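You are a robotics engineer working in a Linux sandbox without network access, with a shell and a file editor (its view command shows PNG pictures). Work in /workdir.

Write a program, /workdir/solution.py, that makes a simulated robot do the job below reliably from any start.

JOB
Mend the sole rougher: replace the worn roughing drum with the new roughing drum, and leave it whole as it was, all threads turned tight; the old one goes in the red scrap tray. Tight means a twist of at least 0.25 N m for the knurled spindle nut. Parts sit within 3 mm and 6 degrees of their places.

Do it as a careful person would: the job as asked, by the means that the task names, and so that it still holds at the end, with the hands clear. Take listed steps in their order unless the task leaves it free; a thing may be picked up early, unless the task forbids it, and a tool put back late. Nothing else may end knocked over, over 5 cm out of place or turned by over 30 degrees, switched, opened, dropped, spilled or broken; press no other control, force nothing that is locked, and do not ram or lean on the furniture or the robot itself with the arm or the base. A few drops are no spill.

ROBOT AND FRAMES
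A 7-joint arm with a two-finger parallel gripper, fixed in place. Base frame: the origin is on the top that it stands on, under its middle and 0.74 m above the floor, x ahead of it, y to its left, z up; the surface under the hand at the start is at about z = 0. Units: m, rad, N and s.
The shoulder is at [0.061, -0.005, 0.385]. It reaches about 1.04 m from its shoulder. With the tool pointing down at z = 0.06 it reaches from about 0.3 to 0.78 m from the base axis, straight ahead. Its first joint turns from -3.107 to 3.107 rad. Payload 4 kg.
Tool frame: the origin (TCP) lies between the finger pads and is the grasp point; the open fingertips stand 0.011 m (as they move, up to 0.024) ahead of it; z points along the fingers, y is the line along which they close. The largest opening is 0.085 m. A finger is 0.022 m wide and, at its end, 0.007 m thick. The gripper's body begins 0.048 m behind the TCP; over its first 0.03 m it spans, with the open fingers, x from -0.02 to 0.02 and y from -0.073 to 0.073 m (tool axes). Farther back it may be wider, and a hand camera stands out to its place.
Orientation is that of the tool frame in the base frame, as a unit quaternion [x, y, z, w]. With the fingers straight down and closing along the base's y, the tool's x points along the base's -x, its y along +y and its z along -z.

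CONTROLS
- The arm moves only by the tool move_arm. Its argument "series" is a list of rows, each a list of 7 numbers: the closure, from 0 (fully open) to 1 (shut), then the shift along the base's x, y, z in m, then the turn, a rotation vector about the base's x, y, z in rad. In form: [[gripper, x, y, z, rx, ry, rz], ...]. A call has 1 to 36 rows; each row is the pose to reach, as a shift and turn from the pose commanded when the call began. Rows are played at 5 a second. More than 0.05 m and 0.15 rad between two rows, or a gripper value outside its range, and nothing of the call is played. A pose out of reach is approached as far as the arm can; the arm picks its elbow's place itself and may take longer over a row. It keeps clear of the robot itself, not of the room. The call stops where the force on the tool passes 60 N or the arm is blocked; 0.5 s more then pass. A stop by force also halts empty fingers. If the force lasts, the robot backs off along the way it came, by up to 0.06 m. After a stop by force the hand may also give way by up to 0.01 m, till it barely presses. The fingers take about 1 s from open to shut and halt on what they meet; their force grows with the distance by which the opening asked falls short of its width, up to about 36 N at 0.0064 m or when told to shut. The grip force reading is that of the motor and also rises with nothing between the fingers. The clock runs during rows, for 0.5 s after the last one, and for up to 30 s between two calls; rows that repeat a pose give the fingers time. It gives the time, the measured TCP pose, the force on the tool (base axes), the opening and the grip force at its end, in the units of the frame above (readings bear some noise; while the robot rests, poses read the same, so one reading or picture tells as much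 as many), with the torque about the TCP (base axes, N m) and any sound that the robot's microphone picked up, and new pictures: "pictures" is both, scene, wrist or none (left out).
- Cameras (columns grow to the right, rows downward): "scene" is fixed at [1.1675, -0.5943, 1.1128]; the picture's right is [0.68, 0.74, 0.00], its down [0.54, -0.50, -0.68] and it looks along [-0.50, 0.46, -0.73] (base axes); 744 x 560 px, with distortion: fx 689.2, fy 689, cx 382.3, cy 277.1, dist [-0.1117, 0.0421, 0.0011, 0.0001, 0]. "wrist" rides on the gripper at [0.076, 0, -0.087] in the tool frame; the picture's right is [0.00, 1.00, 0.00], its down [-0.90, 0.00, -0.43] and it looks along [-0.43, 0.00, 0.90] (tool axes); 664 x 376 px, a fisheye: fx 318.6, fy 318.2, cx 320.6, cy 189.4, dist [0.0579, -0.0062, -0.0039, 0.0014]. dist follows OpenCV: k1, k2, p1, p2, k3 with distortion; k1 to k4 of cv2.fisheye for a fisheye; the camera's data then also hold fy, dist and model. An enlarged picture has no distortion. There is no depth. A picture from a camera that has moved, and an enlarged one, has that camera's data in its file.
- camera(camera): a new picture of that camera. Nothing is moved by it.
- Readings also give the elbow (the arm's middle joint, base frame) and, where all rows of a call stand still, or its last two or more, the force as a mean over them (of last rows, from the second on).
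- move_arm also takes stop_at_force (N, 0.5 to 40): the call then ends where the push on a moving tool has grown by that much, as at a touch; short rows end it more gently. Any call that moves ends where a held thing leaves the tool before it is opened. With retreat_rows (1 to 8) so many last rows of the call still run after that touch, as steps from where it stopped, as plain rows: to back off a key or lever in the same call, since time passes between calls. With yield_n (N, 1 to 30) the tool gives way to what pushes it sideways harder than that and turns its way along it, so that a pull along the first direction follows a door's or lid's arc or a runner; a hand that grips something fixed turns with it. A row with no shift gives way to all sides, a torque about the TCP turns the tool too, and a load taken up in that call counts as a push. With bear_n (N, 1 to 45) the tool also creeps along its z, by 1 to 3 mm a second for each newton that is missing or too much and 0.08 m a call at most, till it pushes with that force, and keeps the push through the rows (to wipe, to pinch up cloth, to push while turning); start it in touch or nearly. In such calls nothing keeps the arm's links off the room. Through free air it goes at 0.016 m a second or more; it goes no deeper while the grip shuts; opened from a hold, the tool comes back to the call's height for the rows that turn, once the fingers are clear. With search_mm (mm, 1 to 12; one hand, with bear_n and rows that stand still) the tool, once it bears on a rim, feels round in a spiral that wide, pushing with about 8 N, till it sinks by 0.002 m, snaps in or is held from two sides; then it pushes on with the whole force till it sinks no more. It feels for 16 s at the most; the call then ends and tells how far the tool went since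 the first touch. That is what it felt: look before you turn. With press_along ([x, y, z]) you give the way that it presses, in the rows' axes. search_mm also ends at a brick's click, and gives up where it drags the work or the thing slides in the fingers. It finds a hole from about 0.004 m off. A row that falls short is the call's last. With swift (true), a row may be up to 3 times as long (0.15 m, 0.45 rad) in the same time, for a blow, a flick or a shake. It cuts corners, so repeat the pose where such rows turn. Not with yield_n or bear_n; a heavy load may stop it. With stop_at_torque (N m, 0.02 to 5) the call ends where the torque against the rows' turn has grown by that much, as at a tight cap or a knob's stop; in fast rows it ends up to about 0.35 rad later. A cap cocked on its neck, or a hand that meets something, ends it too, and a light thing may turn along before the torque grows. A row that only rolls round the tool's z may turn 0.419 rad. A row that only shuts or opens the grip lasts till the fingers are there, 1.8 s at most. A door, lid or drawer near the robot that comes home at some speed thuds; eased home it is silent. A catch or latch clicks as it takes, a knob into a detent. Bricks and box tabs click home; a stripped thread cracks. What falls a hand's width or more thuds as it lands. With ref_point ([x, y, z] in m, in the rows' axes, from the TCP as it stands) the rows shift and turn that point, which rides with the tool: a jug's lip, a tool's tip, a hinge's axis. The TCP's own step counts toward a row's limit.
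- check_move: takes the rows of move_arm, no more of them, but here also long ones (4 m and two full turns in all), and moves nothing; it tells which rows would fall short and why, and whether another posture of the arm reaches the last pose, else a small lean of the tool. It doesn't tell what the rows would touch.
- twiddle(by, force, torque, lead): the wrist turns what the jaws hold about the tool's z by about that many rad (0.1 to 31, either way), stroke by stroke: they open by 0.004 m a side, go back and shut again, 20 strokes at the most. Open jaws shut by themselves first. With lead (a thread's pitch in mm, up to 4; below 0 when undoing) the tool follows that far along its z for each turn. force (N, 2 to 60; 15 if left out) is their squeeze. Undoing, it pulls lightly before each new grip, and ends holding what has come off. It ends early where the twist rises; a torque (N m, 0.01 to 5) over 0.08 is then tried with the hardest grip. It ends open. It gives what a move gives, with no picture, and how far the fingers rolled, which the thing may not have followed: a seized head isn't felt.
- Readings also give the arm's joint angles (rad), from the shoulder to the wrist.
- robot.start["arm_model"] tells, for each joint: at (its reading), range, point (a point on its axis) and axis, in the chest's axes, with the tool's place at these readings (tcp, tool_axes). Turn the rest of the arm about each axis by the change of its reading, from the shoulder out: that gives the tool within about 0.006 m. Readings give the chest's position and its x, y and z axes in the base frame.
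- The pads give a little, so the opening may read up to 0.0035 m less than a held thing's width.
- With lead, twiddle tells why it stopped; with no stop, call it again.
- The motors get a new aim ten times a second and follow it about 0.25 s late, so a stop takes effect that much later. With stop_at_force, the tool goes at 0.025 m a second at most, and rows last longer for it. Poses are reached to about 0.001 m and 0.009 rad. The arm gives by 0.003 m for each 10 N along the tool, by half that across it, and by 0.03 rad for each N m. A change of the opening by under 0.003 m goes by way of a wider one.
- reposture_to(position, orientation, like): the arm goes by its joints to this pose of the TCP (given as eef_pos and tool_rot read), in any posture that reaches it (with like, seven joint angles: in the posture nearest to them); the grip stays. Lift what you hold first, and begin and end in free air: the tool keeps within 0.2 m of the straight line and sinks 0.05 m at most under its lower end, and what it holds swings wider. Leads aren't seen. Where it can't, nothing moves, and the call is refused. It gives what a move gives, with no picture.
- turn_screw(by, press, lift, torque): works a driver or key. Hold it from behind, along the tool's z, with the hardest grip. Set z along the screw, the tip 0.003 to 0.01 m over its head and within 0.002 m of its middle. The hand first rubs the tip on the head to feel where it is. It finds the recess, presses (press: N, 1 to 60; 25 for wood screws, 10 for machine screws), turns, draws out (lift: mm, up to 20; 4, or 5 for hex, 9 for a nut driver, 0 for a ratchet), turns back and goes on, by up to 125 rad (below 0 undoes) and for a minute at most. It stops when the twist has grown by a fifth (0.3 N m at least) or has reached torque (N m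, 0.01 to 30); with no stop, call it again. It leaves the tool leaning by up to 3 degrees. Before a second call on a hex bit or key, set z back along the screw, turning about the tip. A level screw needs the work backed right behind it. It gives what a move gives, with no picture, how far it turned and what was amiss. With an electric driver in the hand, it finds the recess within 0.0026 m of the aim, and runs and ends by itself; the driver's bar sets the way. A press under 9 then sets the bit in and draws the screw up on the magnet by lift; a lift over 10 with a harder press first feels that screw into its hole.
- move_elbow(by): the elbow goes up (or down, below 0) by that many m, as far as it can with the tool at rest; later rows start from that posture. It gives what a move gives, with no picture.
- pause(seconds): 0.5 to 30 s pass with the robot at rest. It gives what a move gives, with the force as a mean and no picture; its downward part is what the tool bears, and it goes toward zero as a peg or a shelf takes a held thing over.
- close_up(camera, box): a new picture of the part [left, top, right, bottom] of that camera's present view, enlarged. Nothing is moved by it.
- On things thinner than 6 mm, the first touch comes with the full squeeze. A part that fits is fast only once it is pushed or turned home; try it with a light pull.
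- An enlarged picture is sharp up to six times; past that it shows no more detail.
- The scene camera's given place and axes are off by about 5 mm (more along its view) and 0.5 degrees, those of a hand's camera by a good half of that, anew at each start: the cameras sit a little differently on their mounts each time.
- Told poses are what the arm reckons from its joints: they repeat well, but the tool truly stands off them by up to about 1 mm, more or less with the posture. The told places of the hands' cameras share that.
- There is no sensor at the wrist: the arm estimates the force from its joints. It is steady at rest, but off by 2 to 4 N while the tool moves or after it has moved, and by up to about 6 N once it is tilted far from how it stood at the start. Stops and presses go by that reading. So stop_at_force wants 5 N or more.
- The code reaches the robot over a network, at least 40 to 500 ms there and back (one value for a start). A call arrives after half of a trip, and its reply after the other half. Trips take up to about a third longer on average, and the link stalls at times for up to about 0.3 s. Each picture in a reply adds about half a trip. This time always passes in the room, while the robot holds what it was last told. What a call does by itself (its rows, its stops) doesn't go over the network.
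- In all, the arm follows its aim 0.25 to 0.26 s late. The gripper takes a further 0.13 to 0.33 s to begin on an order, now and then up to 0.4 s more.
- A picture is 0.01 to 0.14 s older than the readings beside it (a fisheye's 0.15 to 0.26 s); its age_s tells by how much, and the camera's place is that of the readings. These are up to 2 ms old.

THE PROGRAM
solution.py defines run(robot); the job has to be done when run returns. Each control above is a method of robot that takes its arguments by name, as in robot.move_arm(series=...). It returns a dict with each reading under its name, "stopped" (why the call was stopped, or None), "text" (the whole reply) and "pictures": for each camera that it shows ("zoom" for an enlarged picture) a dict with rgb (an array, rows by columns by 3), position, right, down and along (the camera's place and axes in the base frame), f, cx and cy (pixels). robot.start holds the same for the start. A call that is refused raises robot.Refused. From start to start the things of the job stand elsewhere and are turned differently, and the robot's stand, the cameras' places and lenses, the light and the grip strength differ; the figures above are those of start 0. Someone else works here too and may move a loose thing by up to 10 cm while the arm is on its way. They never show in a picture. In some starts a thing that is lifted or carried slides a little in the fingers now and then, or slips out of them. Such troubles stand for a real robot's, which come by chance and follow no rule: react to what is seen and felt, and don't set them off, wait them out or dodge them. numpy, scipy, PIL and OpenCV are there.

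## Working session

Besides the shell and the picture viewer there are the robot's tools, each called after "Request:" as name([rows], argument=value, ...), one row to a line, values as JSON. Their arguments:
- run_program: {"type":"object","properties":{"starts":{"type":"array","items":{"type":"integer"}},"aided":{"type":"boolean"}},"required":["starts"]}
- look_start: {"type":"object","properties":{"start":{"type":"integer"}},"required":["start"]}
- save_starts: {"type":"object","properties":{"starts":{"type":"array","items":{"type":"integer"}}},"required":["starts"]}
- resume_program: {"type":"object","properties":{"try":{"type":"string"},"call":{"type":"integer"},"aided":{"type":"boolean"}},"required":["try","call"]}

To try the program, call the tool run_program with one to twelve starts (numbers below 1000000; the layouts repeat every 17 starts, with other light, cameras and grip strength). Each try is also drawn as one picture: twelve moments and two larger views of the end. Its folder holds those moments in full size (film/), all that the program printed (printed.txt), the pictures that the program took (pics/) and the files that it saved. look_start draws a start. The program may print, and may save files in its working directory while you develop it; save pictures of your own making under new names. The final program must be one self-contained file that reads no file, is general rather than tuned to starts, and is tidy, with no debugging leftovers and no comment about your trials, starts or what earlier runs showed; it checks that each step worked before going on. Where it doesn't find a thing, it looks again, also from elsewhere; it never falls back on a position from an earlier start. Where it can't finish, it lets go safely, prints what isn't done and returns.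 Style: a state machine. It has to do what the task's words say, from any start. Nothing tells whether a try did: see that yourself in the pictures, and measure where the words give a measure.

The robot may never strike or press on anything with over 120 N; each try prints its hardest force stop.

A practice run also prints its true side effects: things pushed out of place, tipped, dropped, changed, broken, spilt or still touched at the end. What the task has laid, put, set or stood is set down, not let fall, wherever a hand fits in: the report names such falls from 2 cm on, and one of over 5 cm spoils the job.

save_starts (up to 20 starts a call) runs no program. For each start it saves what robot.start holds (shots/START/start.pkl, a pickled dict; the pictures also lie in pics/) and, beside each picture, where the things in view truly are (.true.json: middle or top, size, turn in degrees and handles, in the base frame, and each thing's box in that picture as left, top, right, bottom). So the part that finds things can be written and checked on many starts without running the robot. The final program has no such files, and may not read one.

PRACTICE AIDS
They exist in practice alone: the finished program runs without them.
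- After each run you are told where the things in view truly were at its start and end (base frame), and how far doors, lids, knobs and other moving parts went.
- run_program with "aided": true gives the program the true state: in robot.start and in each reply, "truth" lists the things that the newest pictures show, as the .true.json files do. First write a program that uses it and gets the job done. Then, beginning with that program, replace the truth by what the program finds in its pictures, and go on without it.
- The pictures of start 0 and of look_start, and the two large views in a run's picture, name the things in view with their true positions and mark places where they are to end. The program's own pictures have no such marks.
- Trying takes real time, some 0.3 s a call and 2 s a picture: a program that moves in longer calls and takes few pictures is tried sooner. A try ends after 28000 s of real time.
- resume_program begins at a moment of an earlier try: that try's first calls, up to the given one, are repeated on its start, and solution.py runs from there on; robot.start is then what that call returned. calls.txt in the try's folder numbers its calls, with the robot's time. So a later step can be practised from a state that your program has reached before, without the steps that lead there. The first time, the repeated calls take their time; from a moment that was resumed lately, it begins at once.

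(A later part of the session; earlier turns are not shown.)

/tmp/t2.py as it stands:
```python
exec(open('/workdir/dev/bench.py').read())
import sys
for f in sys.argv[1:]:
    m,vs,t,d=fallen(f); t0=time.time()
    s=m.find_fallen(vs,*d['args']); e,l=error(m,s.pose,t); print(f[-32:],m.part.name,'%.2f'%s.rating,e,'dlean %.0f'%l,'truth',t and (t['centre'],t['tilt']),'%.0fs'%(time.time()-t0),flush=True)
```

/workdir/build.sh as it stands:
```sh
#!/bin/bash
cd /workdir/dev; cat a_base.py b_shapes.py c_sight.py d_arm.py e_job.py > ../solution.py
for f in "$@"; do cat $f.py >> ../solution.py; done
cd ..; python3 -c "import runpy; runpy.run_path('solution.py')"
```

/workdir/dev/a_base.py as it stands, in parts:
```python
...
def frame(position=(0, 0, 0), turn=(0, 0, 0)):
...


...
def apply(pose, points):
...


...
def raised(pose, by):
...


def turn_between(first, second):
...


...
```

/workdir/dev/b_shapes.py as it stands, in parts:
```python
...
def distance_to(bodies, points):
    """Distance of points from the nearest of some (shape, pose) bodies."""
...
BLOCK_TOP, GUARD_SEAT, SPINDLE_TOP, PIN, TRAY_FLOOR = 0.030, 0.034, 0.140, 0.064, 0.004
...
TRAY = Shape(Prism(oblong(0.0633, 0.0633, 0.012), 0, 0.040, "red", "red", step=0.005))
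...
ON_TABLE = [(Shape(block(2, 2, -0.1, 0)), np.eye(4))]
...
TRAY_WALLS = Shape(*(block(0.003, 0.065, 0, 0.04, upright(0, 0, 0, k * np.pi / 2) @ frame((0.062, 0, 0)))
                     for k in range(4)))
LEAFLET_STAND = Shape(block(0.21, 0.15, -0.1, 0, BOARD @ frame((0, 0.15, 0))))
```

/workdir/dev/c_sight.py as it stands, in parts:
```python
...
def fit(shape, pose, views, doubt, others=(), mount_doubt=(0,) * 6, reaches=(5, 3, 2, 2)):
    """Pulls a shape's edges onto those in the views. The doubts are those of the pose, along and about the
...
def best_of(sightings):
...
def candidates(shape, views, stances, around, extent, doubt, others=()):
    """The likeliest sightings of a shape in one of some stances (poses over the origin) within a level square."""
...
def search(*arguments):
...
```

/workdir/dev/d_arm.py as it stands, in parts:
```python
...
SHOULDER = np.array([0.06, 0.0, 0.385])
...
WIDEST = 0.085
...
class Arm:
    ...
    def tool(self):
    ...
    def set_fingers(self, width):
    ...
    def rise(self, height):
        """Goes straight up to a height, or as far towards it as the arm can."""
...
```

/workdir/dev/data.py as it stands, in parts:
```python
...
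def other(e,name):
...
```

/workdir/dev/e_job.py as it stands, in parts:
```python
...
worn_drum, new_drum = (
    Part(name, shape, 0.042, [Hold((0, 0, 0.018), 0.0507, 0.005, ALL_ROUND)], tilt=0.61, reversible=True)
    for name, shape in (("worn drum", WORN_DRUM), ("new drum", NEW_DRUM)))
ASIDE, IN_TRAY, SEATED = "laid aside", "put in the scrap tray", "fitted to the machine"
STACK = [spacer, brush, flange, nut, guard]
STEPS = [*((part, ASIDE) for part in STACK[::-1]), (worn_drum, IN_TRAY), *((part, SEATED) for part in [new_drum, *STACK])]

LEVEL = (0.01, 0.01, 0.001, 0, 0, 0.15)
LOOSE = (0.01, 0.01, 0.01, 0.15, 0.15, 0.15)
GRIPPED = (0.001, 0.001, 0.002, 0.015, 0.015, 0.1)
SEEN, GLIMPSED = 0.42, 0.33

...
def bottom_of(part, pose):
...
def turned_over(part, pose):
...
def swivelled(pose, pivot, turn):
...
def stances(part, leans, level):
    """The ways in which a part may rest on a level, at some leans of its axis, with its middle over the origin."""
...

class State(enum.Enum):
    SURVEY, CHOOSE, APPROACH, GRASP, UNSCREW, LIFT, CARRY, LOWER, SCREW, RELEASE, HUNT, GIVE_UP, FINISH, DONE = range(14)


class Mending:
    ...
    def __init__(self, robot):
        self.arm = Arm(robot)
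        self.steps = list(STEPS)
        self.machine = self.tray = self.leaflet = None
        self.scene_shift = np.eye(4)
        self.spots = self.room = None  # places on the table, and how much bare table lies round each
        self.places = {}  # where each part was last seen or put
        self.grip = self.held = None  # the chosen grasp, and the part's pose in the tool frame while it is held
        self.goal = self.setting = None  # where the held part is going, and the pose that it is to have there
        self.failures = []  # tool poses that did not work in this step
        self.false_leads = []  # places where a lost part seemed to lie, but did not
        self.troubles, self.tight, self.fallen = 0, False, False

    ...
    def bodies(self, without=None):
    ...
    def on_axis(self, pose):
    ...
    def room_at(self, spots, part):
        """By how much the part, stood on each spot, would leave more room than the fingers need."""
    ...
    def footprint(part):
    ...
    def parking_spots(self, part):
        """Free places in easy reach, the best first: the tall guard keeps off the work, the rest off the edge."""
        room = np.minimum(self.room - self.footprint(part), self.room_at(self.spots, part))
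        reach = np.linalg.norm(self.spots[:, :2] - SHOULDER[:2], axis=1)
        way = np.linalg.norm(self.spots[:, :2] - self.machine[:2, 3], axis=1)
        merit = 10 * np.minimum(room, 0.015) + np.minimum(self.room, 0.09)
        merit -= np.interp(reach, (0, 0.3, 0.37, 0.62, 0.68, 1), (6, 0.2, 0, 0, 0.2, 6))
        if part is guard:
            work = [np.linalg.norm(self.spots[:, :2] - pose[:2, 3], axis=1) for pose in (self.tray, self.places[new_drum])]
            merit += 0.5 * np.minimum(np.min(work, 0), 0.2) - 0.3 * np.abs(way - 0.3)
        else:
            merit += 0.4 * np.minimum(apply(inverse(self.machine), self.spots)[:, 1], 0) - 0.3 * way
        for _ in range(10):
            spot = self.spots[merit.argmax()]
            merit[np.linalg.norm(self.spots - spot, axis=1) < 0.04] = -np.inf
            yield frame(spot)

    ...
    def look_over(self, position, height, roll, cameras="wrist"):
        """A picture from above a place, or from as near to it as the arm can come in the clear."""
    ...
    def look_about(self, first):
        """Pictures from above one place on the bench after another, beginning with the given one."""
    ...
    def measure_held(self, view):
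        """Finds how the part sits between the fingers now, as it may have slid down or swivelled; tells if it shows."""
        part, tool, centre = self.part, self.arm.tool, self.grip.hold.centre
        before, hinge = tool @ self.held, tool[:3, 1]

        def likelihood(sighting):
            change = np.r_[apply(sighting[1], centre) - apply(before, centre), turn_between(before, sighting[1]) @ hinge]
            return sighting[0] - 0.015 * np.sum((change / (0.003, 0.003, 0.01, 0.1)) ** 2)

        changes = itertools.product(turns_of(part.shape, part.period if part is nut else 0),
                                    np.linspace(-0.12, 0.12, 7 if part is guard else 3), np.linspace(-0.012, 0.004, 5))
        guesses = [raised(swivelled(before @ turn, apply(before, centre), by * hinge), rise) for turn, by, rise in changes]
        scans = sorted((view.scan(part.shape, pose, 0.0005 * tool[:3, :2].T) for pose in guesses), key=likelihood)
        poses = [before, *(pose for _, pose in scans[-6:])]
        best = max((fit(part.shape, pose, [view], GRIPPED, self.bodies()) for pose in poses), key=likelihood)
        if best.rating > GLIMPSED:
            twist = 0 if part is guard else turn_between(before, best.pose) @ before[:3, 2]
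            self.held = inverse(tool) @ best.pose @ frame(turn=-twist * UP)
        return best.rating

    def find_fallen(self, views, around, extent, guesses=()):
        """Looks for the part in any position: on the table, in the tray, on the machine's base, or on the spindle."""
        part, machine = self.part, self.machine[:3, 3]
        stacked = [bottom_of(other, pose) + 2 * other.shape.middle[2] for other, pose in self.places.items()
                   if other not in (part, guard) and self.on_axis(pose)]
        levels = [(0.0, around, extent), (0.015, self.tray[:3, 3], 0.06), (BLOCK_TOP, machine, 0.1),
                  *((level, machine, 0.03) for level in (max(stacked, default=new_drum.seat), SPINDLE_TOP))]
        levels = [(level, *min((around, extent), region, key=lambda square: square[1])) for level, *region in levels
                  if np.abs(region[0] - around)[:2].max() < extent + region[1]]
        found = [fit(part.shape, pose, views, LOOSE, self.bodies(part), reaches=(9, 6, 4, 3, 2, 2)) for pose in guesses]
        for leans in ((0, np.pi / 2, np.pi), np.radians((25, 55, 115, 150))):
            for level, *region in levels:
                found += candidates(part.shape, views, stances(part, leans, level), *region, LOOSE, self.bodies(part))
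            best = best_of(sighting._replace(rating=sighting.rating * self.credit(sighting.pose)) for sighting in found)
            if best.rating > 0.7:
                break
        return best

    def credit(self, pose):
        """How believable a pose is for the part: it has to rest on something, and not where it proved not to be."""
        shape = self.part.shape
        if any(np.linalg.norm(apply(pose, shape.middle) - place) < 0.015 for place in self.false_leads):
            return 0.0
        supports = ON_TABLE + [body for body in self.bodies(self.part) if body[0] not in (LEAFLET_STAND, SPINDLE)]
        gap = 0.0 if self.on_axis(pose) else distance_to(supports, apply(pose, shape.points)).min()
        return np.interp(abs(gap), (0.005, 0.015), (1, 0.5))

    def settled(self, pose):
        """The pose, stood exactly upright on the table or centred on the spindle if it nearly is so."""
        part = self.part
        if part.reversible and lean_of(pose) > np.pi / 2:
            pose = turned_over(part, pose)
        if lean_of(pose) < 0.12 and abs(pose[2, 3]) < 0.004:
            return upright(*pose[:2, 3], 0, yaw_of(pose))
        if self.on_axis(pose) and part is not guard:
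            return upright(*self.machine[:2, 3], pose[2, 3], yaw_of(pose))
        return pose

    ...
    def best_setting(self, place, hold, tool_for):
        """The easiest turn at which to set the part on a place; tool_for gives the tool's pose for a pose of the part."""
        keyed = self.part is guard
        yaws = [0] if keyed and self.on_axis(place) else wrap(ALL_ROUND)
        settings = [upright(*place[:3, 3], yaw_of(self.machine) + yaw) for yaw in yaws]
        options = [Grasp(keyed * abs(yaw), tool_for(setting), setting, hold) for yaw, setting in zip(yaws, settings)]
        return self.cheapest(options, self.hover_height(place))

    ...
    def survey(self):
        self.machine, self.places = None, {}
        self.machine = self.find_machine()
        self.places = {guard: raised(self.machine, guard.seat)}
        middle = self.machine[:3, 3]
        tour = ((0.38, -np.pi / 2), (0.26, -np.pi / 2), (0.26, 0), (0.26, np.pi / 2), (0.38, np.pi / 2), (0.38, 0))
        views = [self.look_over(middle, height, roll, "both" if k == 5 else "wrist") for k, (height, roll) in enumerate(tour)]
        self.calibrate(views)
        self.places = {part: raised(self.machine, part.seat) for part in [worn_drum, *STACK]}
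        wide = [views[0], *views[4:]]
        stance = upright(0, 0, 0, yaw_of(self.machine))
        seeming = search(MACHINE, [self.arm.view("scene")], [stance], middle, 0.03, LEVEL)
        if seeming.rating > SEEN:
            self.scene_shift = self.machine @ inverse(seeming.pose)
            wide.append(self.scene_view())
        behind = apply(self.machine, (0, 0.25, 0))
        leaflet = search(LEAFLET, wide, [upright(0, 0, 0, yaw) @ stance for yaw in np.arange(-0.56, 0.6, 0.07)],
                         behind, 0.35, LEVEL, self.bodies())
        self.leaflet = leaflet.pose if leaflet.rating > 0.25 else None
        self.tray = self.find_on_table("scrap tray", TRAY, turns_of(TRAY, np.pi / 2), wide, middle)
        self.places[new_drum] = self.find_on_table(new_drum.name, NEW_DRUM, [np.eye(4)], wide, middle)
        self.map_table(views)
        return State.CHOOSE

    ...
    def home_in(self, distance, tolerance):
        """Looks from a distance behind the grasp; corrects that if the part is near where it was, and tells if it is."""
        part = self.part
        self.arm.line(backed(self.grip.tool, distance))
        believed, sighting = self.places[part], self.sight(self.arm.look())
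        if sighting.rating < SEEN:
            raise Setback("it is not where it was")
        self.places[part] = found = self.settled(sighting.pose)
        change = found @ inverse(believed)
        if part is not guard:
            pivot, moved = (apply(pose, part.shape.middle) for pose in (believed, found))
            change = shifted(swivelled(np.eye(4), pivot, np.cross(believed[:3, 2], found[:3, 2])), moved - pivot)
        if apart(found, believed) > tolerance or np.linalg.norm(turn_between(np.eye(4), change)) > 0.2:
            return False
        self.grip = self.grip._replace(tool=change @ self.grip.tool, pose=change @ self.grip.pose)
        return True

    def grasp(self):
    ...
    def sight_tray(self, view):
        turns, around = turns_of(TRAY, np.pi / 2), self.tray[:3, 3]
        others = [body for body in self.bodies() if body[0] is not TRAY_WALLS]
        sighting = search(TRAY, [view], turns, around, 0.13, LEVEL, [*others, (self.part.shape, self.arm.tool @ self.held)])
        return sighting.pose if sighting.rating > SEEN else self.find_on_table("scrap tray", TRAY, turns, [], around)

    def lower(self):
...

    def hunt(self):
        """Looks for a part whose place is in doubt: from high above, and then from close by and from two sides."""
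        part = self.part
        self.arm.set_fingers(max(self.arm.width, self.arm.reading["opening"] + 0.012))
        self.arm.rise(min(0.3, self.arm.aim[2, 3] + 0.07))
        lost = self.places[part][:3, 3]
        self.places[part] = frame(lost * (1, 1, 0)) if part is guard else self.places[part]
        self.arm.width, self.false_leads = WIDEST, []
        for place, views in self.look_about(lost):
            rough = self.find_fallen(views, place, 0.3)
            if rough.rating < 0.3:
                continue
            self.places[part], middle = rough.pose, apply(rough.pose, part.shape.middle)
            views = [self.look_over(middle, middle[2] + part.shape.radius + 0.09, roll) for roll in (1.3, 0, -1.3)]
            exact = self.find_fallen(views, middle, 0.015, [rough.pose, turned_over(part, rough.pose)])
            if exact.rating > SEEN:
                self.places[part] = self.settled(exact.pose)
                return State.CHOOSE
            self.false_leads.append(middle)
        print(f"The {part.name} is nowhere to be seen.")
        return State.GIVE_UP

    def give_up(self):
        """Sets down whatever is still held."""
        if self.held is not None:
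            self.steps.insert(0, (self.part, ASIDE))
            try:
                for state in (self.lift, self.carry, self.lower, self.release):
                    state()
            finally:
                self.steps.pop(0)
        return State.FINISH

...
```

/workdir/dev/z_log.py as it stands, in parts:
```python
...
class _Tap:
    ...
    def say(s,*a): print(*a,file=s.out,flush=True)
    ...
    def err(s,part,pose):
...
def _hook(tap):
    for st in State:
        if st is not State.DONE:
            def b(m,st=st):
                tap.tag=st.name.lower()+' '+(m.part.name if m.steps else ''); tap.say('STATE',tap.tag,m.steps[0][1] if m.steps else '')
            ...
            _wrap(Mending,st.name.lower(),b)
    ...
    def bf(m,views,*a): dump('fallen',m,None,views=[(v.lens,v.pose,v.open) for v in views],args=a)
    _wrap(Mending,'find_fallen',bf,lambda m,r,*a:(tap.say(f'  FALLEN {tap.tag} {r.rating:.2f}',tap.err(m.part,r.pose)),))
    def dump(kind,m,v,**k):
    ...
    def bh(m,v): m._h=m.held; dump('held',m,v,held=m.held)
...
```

View /tmp/m.png

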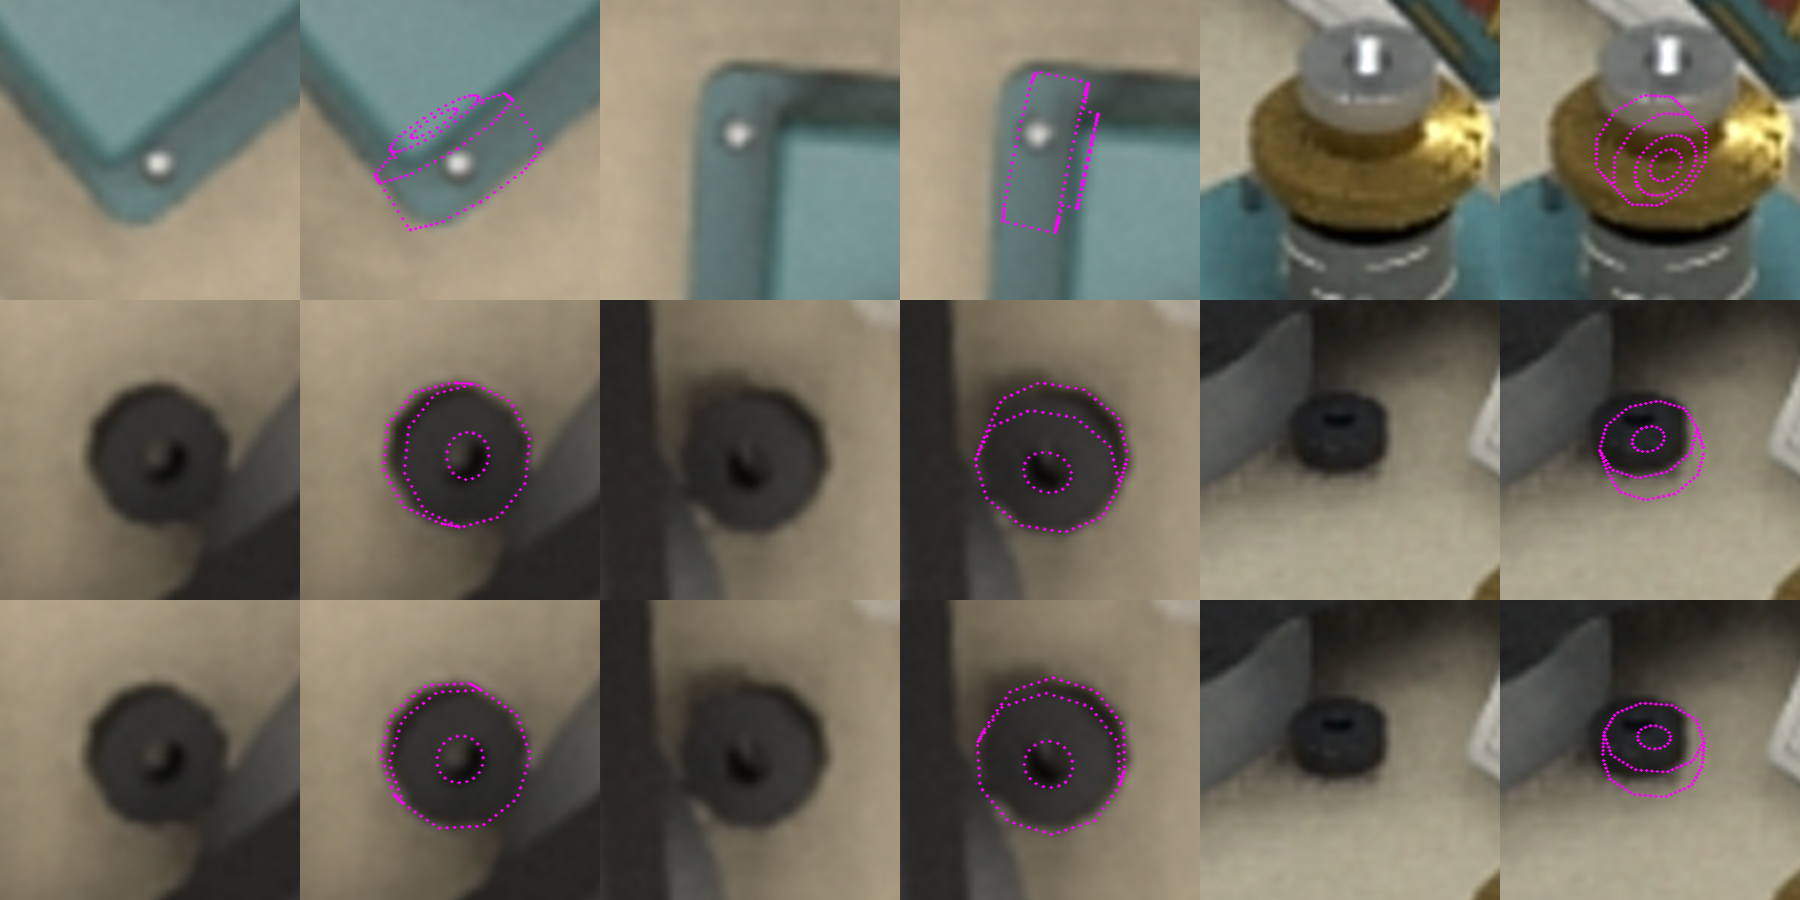

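```bash
cd /workdir && python3 - <<'E'
def sub(p,a,b):
    s=open(p).read(); assert s.count(a)==1,(p,a,s.count(a)); open(p,'w').write(s.replace(a,b))
B,C,D,E='dev/b_shapes.py','dev/c_sight.py','dev/d_arm.py','dev/e_job.py'
s=open(E).read()
a=s.index('    def find_fallen('); b=s.index('    def settled(')
s=s[:a]+'''    def find_fallen(self, views, around, extent, guesses=()):
        """Sightings of the part in any position, the best first: on the table, the tray, the base or the spindle."""
        part, machine, others = self.part, self.machine[:3, 3], self.bodies(self.part)
        stacked = [bottom_of(other, pose) + 2 * other.shape.middle[2] for other, pose in self.places.items()
                   if other not in (part, guard) and self.on_axis(pose)]
        levels = [(0.0, around, extent), (0.015, self.tray[:3, 3], 0.06), (BLOCK_TOP, machine, 0.1),
                  *((level, machine, 0.03) for level in (max(stacked, default=new_drum.seat), SPINDLE_TOP))]
        levels = [(level, *min((around, extent), region, key=lambda square: square[1])) for level, *region in levels
                  if np.abs(region[0] - around)[:2].max() < extent + region[1]]
        found = [self.weighed(fit(part.shape, pose, views, LOOSE, others, reaches=(9, 6, 4, 3, 2, 2)))
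                 for pose in guesses]
        for leans in ((0, np.pi / 2, np.pi), np.radians((25, 55, 115, 150))):
            for level, *square in levels:
                found += map(self.weighed, candidates(part.shape, views, stances(part, leans, level), *square,
                                                      LOOSE, others))
            if best_of(found).rating > (0.7 if guesses else PLAIN):
                break
        return sorted(found, key=lambda sighting: -sighting.rating)

    def weighed(self, sighting):
        """The sighting, rated lower if the part would float in the air or be sunk into something."""
        supports = ON_TABLE + [body for body in self.bodies(self.part) if body[0] is not LEAFLET_STAND]
        gap = distance_to(supports, apply(sighting.pose, self.part.shape.points)).min()
        credit = 1 if self.on_axis(sighting.pose) else np.interp(abs(gap), (0.005, 0.015), (1, 0.5))
        return sighting._replace(rating=credit * sighting.rating)

    def examine(self, pose):
        """Looks from close by and from three sides at where the part seems to lie."""
        part, middle = self.part, apply(pose, self.part.shape.middle)
        self.places[part] = pose
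        views = [self.look_over(middle, middle[2] + part.shape.radius + 0.09, roll) for roll in (1.3, 0, -1.3)]
        return best_of(self.find_fallen(views, middle, 0.015, [pose, turned_over(part, pose)]))

'''+s[b:]
a=s.index('    def hunt('); b=s.index('    def give_up(')
s=s[:a]+'''    def hunt(self):
        """Looks from high above for a part whose place is in doubt, and follows up the best leads from close by."""
        part, visited = self.part, []
        self.arm.set_fingers(max(self.arm.width, self.arm.reading["opening"] + 0.012))
        self.arm.rise(min(0.3, self.arm.aim[2, 3] + 0.07))
        lost = self.places[part][:3, 3]
        self.places[part] = frame(lost * (1, 1, 0)) if part is guard else self.places[part]
        self.arm.width = WIDEST
        for place, views in self.look_about(lost):
            found = []
            for lead in self.find_fallen(views[:2], place, 0.3):
                if lead.rating < 0.3 or len(found) == 3 or best_of(found).rating > PLAIN:
                    break
                middle = apply(lead.pose, part.shape.middle)
                if all(np.linalg.norm(middle - other) > 0.015 for other in visited):
                    visited.append(middle)
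                    found.append(self.examine(lead.pose))
            if best_of(found).rating > SEEN:
                self.places[part] = self.settled(best_of(found).pose)
                return State.CHOOSE
        print(f"The {part.name} is nowhere to be seen.")
        return State.GIVE_UP

'''+s[b:]
open(E,'w').write(s)
sub(E,"""        self.false_leads = []  # places where a lost part seemed to lie, but did not
""","")
sub(E,"SEEN, GLIMPSED = 0.42, 0.33","GLIMPSED, SEEN, PLAIN = 0.33, 0.42, 0.6  # ratings of a sighting")
sub('dev/z_log.py',"lambda m,r,*a:(tap.say(f'  FALLEN {tap.tag} {r.rating:.2f}',tap.err(m.part,r.pose)),))","lambda m,r,*a:(tap.say(f'  FALLEN {tap.tag} {best_of(r).rating:.2f}',tap.err(m.part,best_of(r).pose)),))")
E
sed -i 's/s=m.find_fallen(vs,\*d\[.args.\])/s=best_of(m.find_fallen(vs[:2] if len(d["args"])==2 else vs,*d["args"]))/' /tmp/t2.py; python3 /tmp/t2.py runs/027_start205/fallen_* ; python3 dev/plan.py 0 1 2 3 4 5 6 7 8 9 10 11 12 13 14 15 16 | grep -v ' room 0.0[0-9]* reach' | cut -c1-170
```

```text
runs/027_start205/fallen_041.pkl spindle nut 0.64 [-0.75  0.92 -2.49] dlean 25 truth ([0.122, 0.064, 0.009], 0) 15s
runs/027_start205/fallen_047.pkl spindle nut 0.35 [186.5    6.53  41.42] dlean 86 truth ([0.122, 0.064, 0.009], 0) 9s
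runs/027_start205/fallen_052.pkl spindle nut 0.67 [-0.21  0.44 -1.8 ] dlean 21 truth ([0.122, 0.064, 0.009], 0) 12s
== 0 [ 0.47 -0.  ] tray [0.72 0.05] drum [ 0.63 -0.12]
   worn drum put in the scrap tray  cost 2.39 tilt 0.61 [ 1.01  1.69  0.93 -2.7 ] -> [ 1.34  0.91  1.08 -2.07] 20 10 0.2s
   new drum fitted to the machine  cost 1.73 tilt 0.61 [ 1.2   1.33  0.88 -2.3 ] -> [ 1.01  1.69  0.93 -2.7 ] 5 8 0.1s
== 1 [ 0.37 -0.  ] tray [ 0.74 -0.09] drum [ 0.51 -0.14]
   worn drum put in the scrap tray  cost 2.89 tilt -0.61 [1.02 1.67 1.06 0.01] -> [ 1.16  1.43  0.46 -1.1 ] 8 27 0.2s
   new drum fitted to the machine  cost 2.05 tilt -0.61 [ 1.29  1.05  1.38 -0.29] -> [1.02 1.67 1.06 0.01] 16 10 0.1s
== 2 [ 0.37 -0.06] tray [ 0.64 -0.07] drum [ 0.47 -0.18]
      guard room -0.003 reach 0.62 strain 0.05
   worn drum put in the scrap tray  cost 2.87 tilt -0.61 [ 1.02  1.66  1.08 -0.03] -> [1.1  1.64 0.6  0.71] 7 22 0.2s
   new drum fitted to the machine  cost 2.07 tilt -0.61 [ 1.23  1.23  1.24 -0.35] -> [ 1.02  1.66  1.08 -0.03] 30 10 0.2s
== 3 [0.53 0.  ] tray [0.33 0.  ] drum [0.43 0.14]
   worn drum put in the scrap tray  cost 2.81 tilt -0.61 [ 1.18  1.16  1.34 -0.41] -> [1.03 2.1  0.61 0.01] 8 21 0.2s
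   new drum fitted to the machine  cost 2.07 tilt -0.61 [1.21 1.29 1.25 0.  ] -> [ 1.18  1.16  1.34 -0.41] 10 12 0.1s
== 4 [ 0.48 -0.14] tray [ 0.24 -0.23] drum [0.33 0.01]
   worn drum put in the scrap tray  cost 2.76 tilt -0.61 [ 1.19  1.15  1.39 -0.23] -> [1.06 1.8  0.87 0.14] 6 11 0.2s
   new drum fitted to the machine  cost 2.04 tilt -0.61 [1.07 1.8  0.88 0.02] -> [ 1.19  1.15  1.39 -0.23] 11 11 0.1s
== 5 [ 0.   -0.53] tray [ 0.01 -0.33] drum [ 0.2 -0.4]
   worn drum put in the scrap tray  cost 2.93 tilt -0.61 [ 1.2   1.11  1.26 -0.66] -> [ 1.03  2.12  0.6  -0.02] 12 28 0.2s
   new drum fitted to the machine  cost 2.14 tilt -0.61 [1.25 1.17 1.32 0.15] -> [ 1.2   1.11  1.26 -0.66] 10 20 0.2s
== 6 [ 0.42 -0.21] tray [ 0.62 -0.13] drum [ 0.56 -0.36]
   worn drum put in the scrap tray  cost 2.47 tilt 0.61 [1.01 1.67 0.94 2.69] -> [1.1  1.64 0.63 2.45] 22 9 0.2s
   new drum fitted to the machine  cost 1.67 tilt 0.61 [1.24 1.21 0.91 2.19] -> [1.01 1.67 0.94 2.69] 8 9 0.1s
== 7 [ 0.42 -0.06] tray [ 0.65 -0.04] drum [0.38 0.07]
   worn drum put in the scrap tray  cost 2.84 tilt -0.61 [ 1.08  1.46  1.21 -0.04] -> [1.34 0.9  1.26 0.82] 7 16 0.2s
   new drum fitted to the machine  cost 2.04 tilt -0.61 [1.12 1.61 1.01 0.13] -> [ 1.08  1.46  1.21 -0.04] 8 10 0.1s
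== 8 [ 0.37 -0.06] tray [ 0.69 -0.11] drum [ 0.49 -0.19]
   worn drum put in the scrap tray  cost 2.90 tilt -0.61 [ 1.02  1.66  1.08 -0.03] -> [ 1.16  1.43  0.65 -0.96] 6 22 0.3s
   new drum fitted to the machine  cost 2.06 tilt -0.61 [ 1.3   1.04  1.38 -0.32] -> [ 1.02  1.66  1.08 -0.03] 12 9 0.1s
== 9 [ 0.37 -0.06] tray [ 0.58 -0.18] drum [ 0.39 -0.17]
      brass brush room -0.004 reach 0.46 strain 0.01
   worn drum put in the scrap tray  cost 2.82 tilt -0.61 [ 1.02  1.66  1.08 -0.03] -> [ 1.3   1.02  1.25 -0.69] 8 13 0.2s
   new drum fitted to the machine  cost 2.04 tilt -0.61 [ 1.16  1.45  1.12 -0.2 ] -> [ 1.02  1.66  1.08 -0.03] 5 9 0.1s
== 10 [0.32 0.14] tray [0.6  0.21] drum [ 0.62 -0.01]
      brass brush room -0.007 reach 0.45 strain 0.01
   worn drum put in the scrap tray  cost 2.84 tilt -0.61 [1.   1.72 1.03 0.  ] -> [1.27 1.08 1.14 0.8 ] 11 14 0.2s
   new drum fitted to the machine  cost 2.12 tilt -0.61 [ 1.36  0.87  1.36 -0.67] -> [1.   1.72 1.03 0.  ] 27 18 0.2s
== 11 [ 0.42 -0.15] tray [ 0.6  -0.21] drum [ 0.81 -0.2 ]
   worn drum put in the scrap tray  cost 2.82 tilt -0.61 [ 1.12  1.34  1.29 -0.05] -> [ 1.36  0.83  1.36 -0.73] 8 12 0.2s
   new drum fitted to the machine  cost 2.25 tilt -0.61 [ 1.42  0.71  0.88 -1.56] -> [ 1.12  1.34  1.29 -0.05] 8 20 0.1s
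== 12 [0.32 0.14] tray [0.54 0.12] drum [ 0.54 -0.03]
   worn drum put in the scrap tray  cost 2.82 tilt -0.61 [1.   1.72 1.03 0.  ] -> [1.24 1.17 1.22 0.53] 10 10 0.2s
   new drum fitted to the machine  cost 2.09 tilt -0.61 [ 1.06  1.88  0.63 -0.35] -> [1.   1.72 1.03 0.  ] 30 25 0.2s
== 13 [ 0.42 -0.21] tray [ 0.7  -0.21] drum [ 0.59 -0.4 ]
      brass brush room -0.001 reach 0.57 strain 0.02
   worn drum put in the scrap tray  cost 2.37 tilt 0.61 [1.01 1.67 0.94 2.69] -> [ 1.43  0.66  1.27 -2.05] 16 35 0.2s
   new drum fitted to the machine  cost 1.65 tilt 0.61 [1.18 1.39 0.6  2.1 ] -> [1.01 1.67 0.94 2.69] 30 12 0.2s
== 14 [ 0.47 -0.15] tray [ 0.69 -0.11] drum [ 0.64 -0.34]
      brass brush room -0.004 reach 0.49 strain 0.00
   worn drum put in the scrap tray  cost 2.07 tilt 0.61 [1.01 1.68 0.9  2.63] -> [ 1.15  1.47  0.59 -2.19] 18 30 0.3s
   new drum fitted to the machine  cost 1.35 tilt 0.61 [ 1.24  1.19  0.78 -2.02] -> [1.01 1.68 0.9  2.63] 6 31 0.2s
== 15 [ 0.45 -0.16] tray [0.37 0.01] drum [ 0.51 -0.07]
   worn drum put in the scrap tray  cost 2.77 tilt -0.61 [1.17 1.21 1.37 0.06] -> [1.09 1.7  0.95 0.12] 7 11 0.2s
   new drum fitted to the machine  cost 2.06 tilt -0.61 [1.28 1.07 1.37 0.26] -> [1.17 1.21 1.37 0.06] 6 8 0.1s
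== 16 [ 0.42 -0.06] tray [ 0.69 -0.03] drum [ 0.69 -0.15]
      brass brush room -0.011 reach 0.51 strain 0.01
   worn drum put in the scrap tray  cost 2.86 tilt -0.61 [ 1.08  1.46  1.21 -0.04] -> [1.33 0.92 1.15 0.97] 7 19 0.2s
   new drum fitted to the machine  cost 2.40 tilt -0.61 [1.36 0.88 1.14 1.03] -> [ 1.08  1.46  1.21 -0.04] 4 18 0.2s
```

```bash
cd /workdir && python3 - <<'E'
def sub(p,a,b):
    s=open(p).read(); assert s.count(a)==1,(p,a,s.count(a)); open(p,'w').write(s.replace(a,b))
E='dev/e_job.py'
sub(E,"merit = 10 * np.minimum(room, 0.015) + np.minimum(self.room, 0.09)","merit = np.interp(room, (-0.1, 0, 0.015), (-3, 0, 0.15)) + np.minimum(self.room, 0.09)")
sub(E,"""STEPS = [*((part, ASIDE) for part in STACK[::-1]), (worn_drum, IN_TRAY), *((part, SEATED) for part in [new_drum, *STACK])]""",
"""STEPS = [*((part, ASIDE) for part in reversed(STACK)), (worn_drum, IN_TRAY),
         *((part, SEATED) for part in [new_drum, *STACK])]""")
sub(E,"""class State(enum.Enum):
    SURVEY, CHOOSE, APPROACH, GRASP, UNSCREW, LIFT, CARRY, LOWER, SCREW, RELEASE, HUNT, GIVE_UP, FINISH, DONE = range(14)
""","""State = enum.Enum("State", "SURVEY CHOOSE APPROACH GRASP UNSCREW LIFT CARRY LOWER SCREW RELEASE "
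                           "HUNT GIVE_UP FINISH DONE")
""")
sub(E,"""            work = [np.linalg.norm(self.spots[:, :2] - pose[:2, 3], axis=1) for pose in (self.tray, self.places[new_drum])]
            merit += 0.5 * np.minimum(np.min(work, 0), 0.2) - 0.3 * np.abs(way - 0.3)""",
"""            work = np.minimum(away(self.tray[:, 3]), away(self.places[new_drum][:, 3]))
            merit += 0.5 * np.minimum(work, 0.2) - 0.3 * np.abs(way - 0.3)""")
sub(E,"""        room = np.minimum(self.room - self.footprint(part), self.room_at(self.spots, part))
        reach = np.linalg.norm(self.spots[:, :2] - SHOULDER[:2], axis=1)
        way = np.linalg.norm(self.spots[:, :2] - self.machine[:2, 3], axis=1)
""","""        def away(place):
            return np.linalg.norm(self.spots[:, :2] - place[:2], axis=1)

        room = np.minimum(self.room - self.footprint(part), self.room_at(self.spots, part))
        reach, way = away(SHOULDER), away(self.machine[:, 3])
""")
sub(E,"merit[np.linalg.norm(self.spots - spot, axis=1) < 0.04] = -np.inf","merit[away(spot) < 0.04] = -np.inf")
sub(E,"""            change = np.r_[apply(sighting[1], centre) - apply(before, centre), turn_between(before, sighting[1]) @ hinge]
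            return sighting[0] - 0.015 * np.sum((change / (0.003, 0.003, 0.01, 0.1)) ** 2)
""","""            rating, pose = sighting[:2]
            change = np.r_[apply(pose, centre) - pivot, turn_between(before, pose) @ hinge]
            return rating - 0.015 * np.sum((change / (0.003, 0.003, 0.01, 0.1)) ** 2)
""")
sub(E,"""        before, hinge = tool @ self.held, tool[:3, 1]
""","""        before, hinge = tool @ self.held, tool[:3, 1]
        pivot = apply(before, centre)
""")
sub(E,"raised(swivelled(before @ turn, apply(before, centre), by * hinge), rise)","raised(swivelled(before @ turn, pivot, by * hinge), rise)")
sub(E,'''"""The easiest turn at which to set the part on a place; tool_for gives the tool's pose for a pose of the part."""''',
'''"""The easiest turn at which to set the part on a place; tool_for gives the tool's pose for the part's."""''')
sub(E,"""        tour = ((0.38, -np.pi / 2), (0.26, -np.pi / 2), (0.26, 0), (0.26, np.pi / 2), (0.38, np.pi / 2), (0.38, 0))
        views = [self.look_over(middle, height, roll, "both" if k == 5 else "wrist") for k, (height, roll) in enumerate(tour)]
""","""        tour = ((0.38, -np.pi / 2), (0.26, -np.pi / 2), (0.26, 0), (0.26, np.pi / 2), (0.38, np.pi / 2))
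        views = [*(self.look_over(middle, *stop) for stop in tour), self.look_over(middle, 0.38, 0, "both")]
""")
sub(E,'''"""Looks from a distance behind the grasp; corrects that if the part is near where it was, and tells if it is."""''',
'''"""Looks from behind the grasp; tells whether the part is near where it was, and if so corrects the grasp."""''')
sub(E,"""        others = [body for body in self.bodies() if body[0] is not TRAY_WALLS]
        sighting = search(TRAY, [view], turns, around, 0.13, LEVEL, [*others, (self.part.shape, self.arm.tool @ self.held)])
""","""        others = [body for body in self.bodies() if body[0] is not TRAY_WALLS]
        others.append((self.part.shape, self.arm.tool @ self.held))
        sighting = search(TRAY, [view], turns, around, 0.13, LEVEL, others)
""")
E
awk 'length>120{print FILENAME": "FNR": "length}' dev/{a_base,b_shapes,c_sight,d_arm,e_job}.py;  python3 dev/plan.py 0 1 2 3 4 5 6 7 8 9 10 11 12 13 14 15 16 | grep -v ' room 0.0[0-9]* reach' | grep -v 'drum' ; ./build.sh z_log
```

```text
      brass brush room -0.004 reach 0.51 strain 0.00
      brass brush room -0.004 reach 0.46 strain 0.01
      brass brush room -0.001 reach 0.57 strain 0.02
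```

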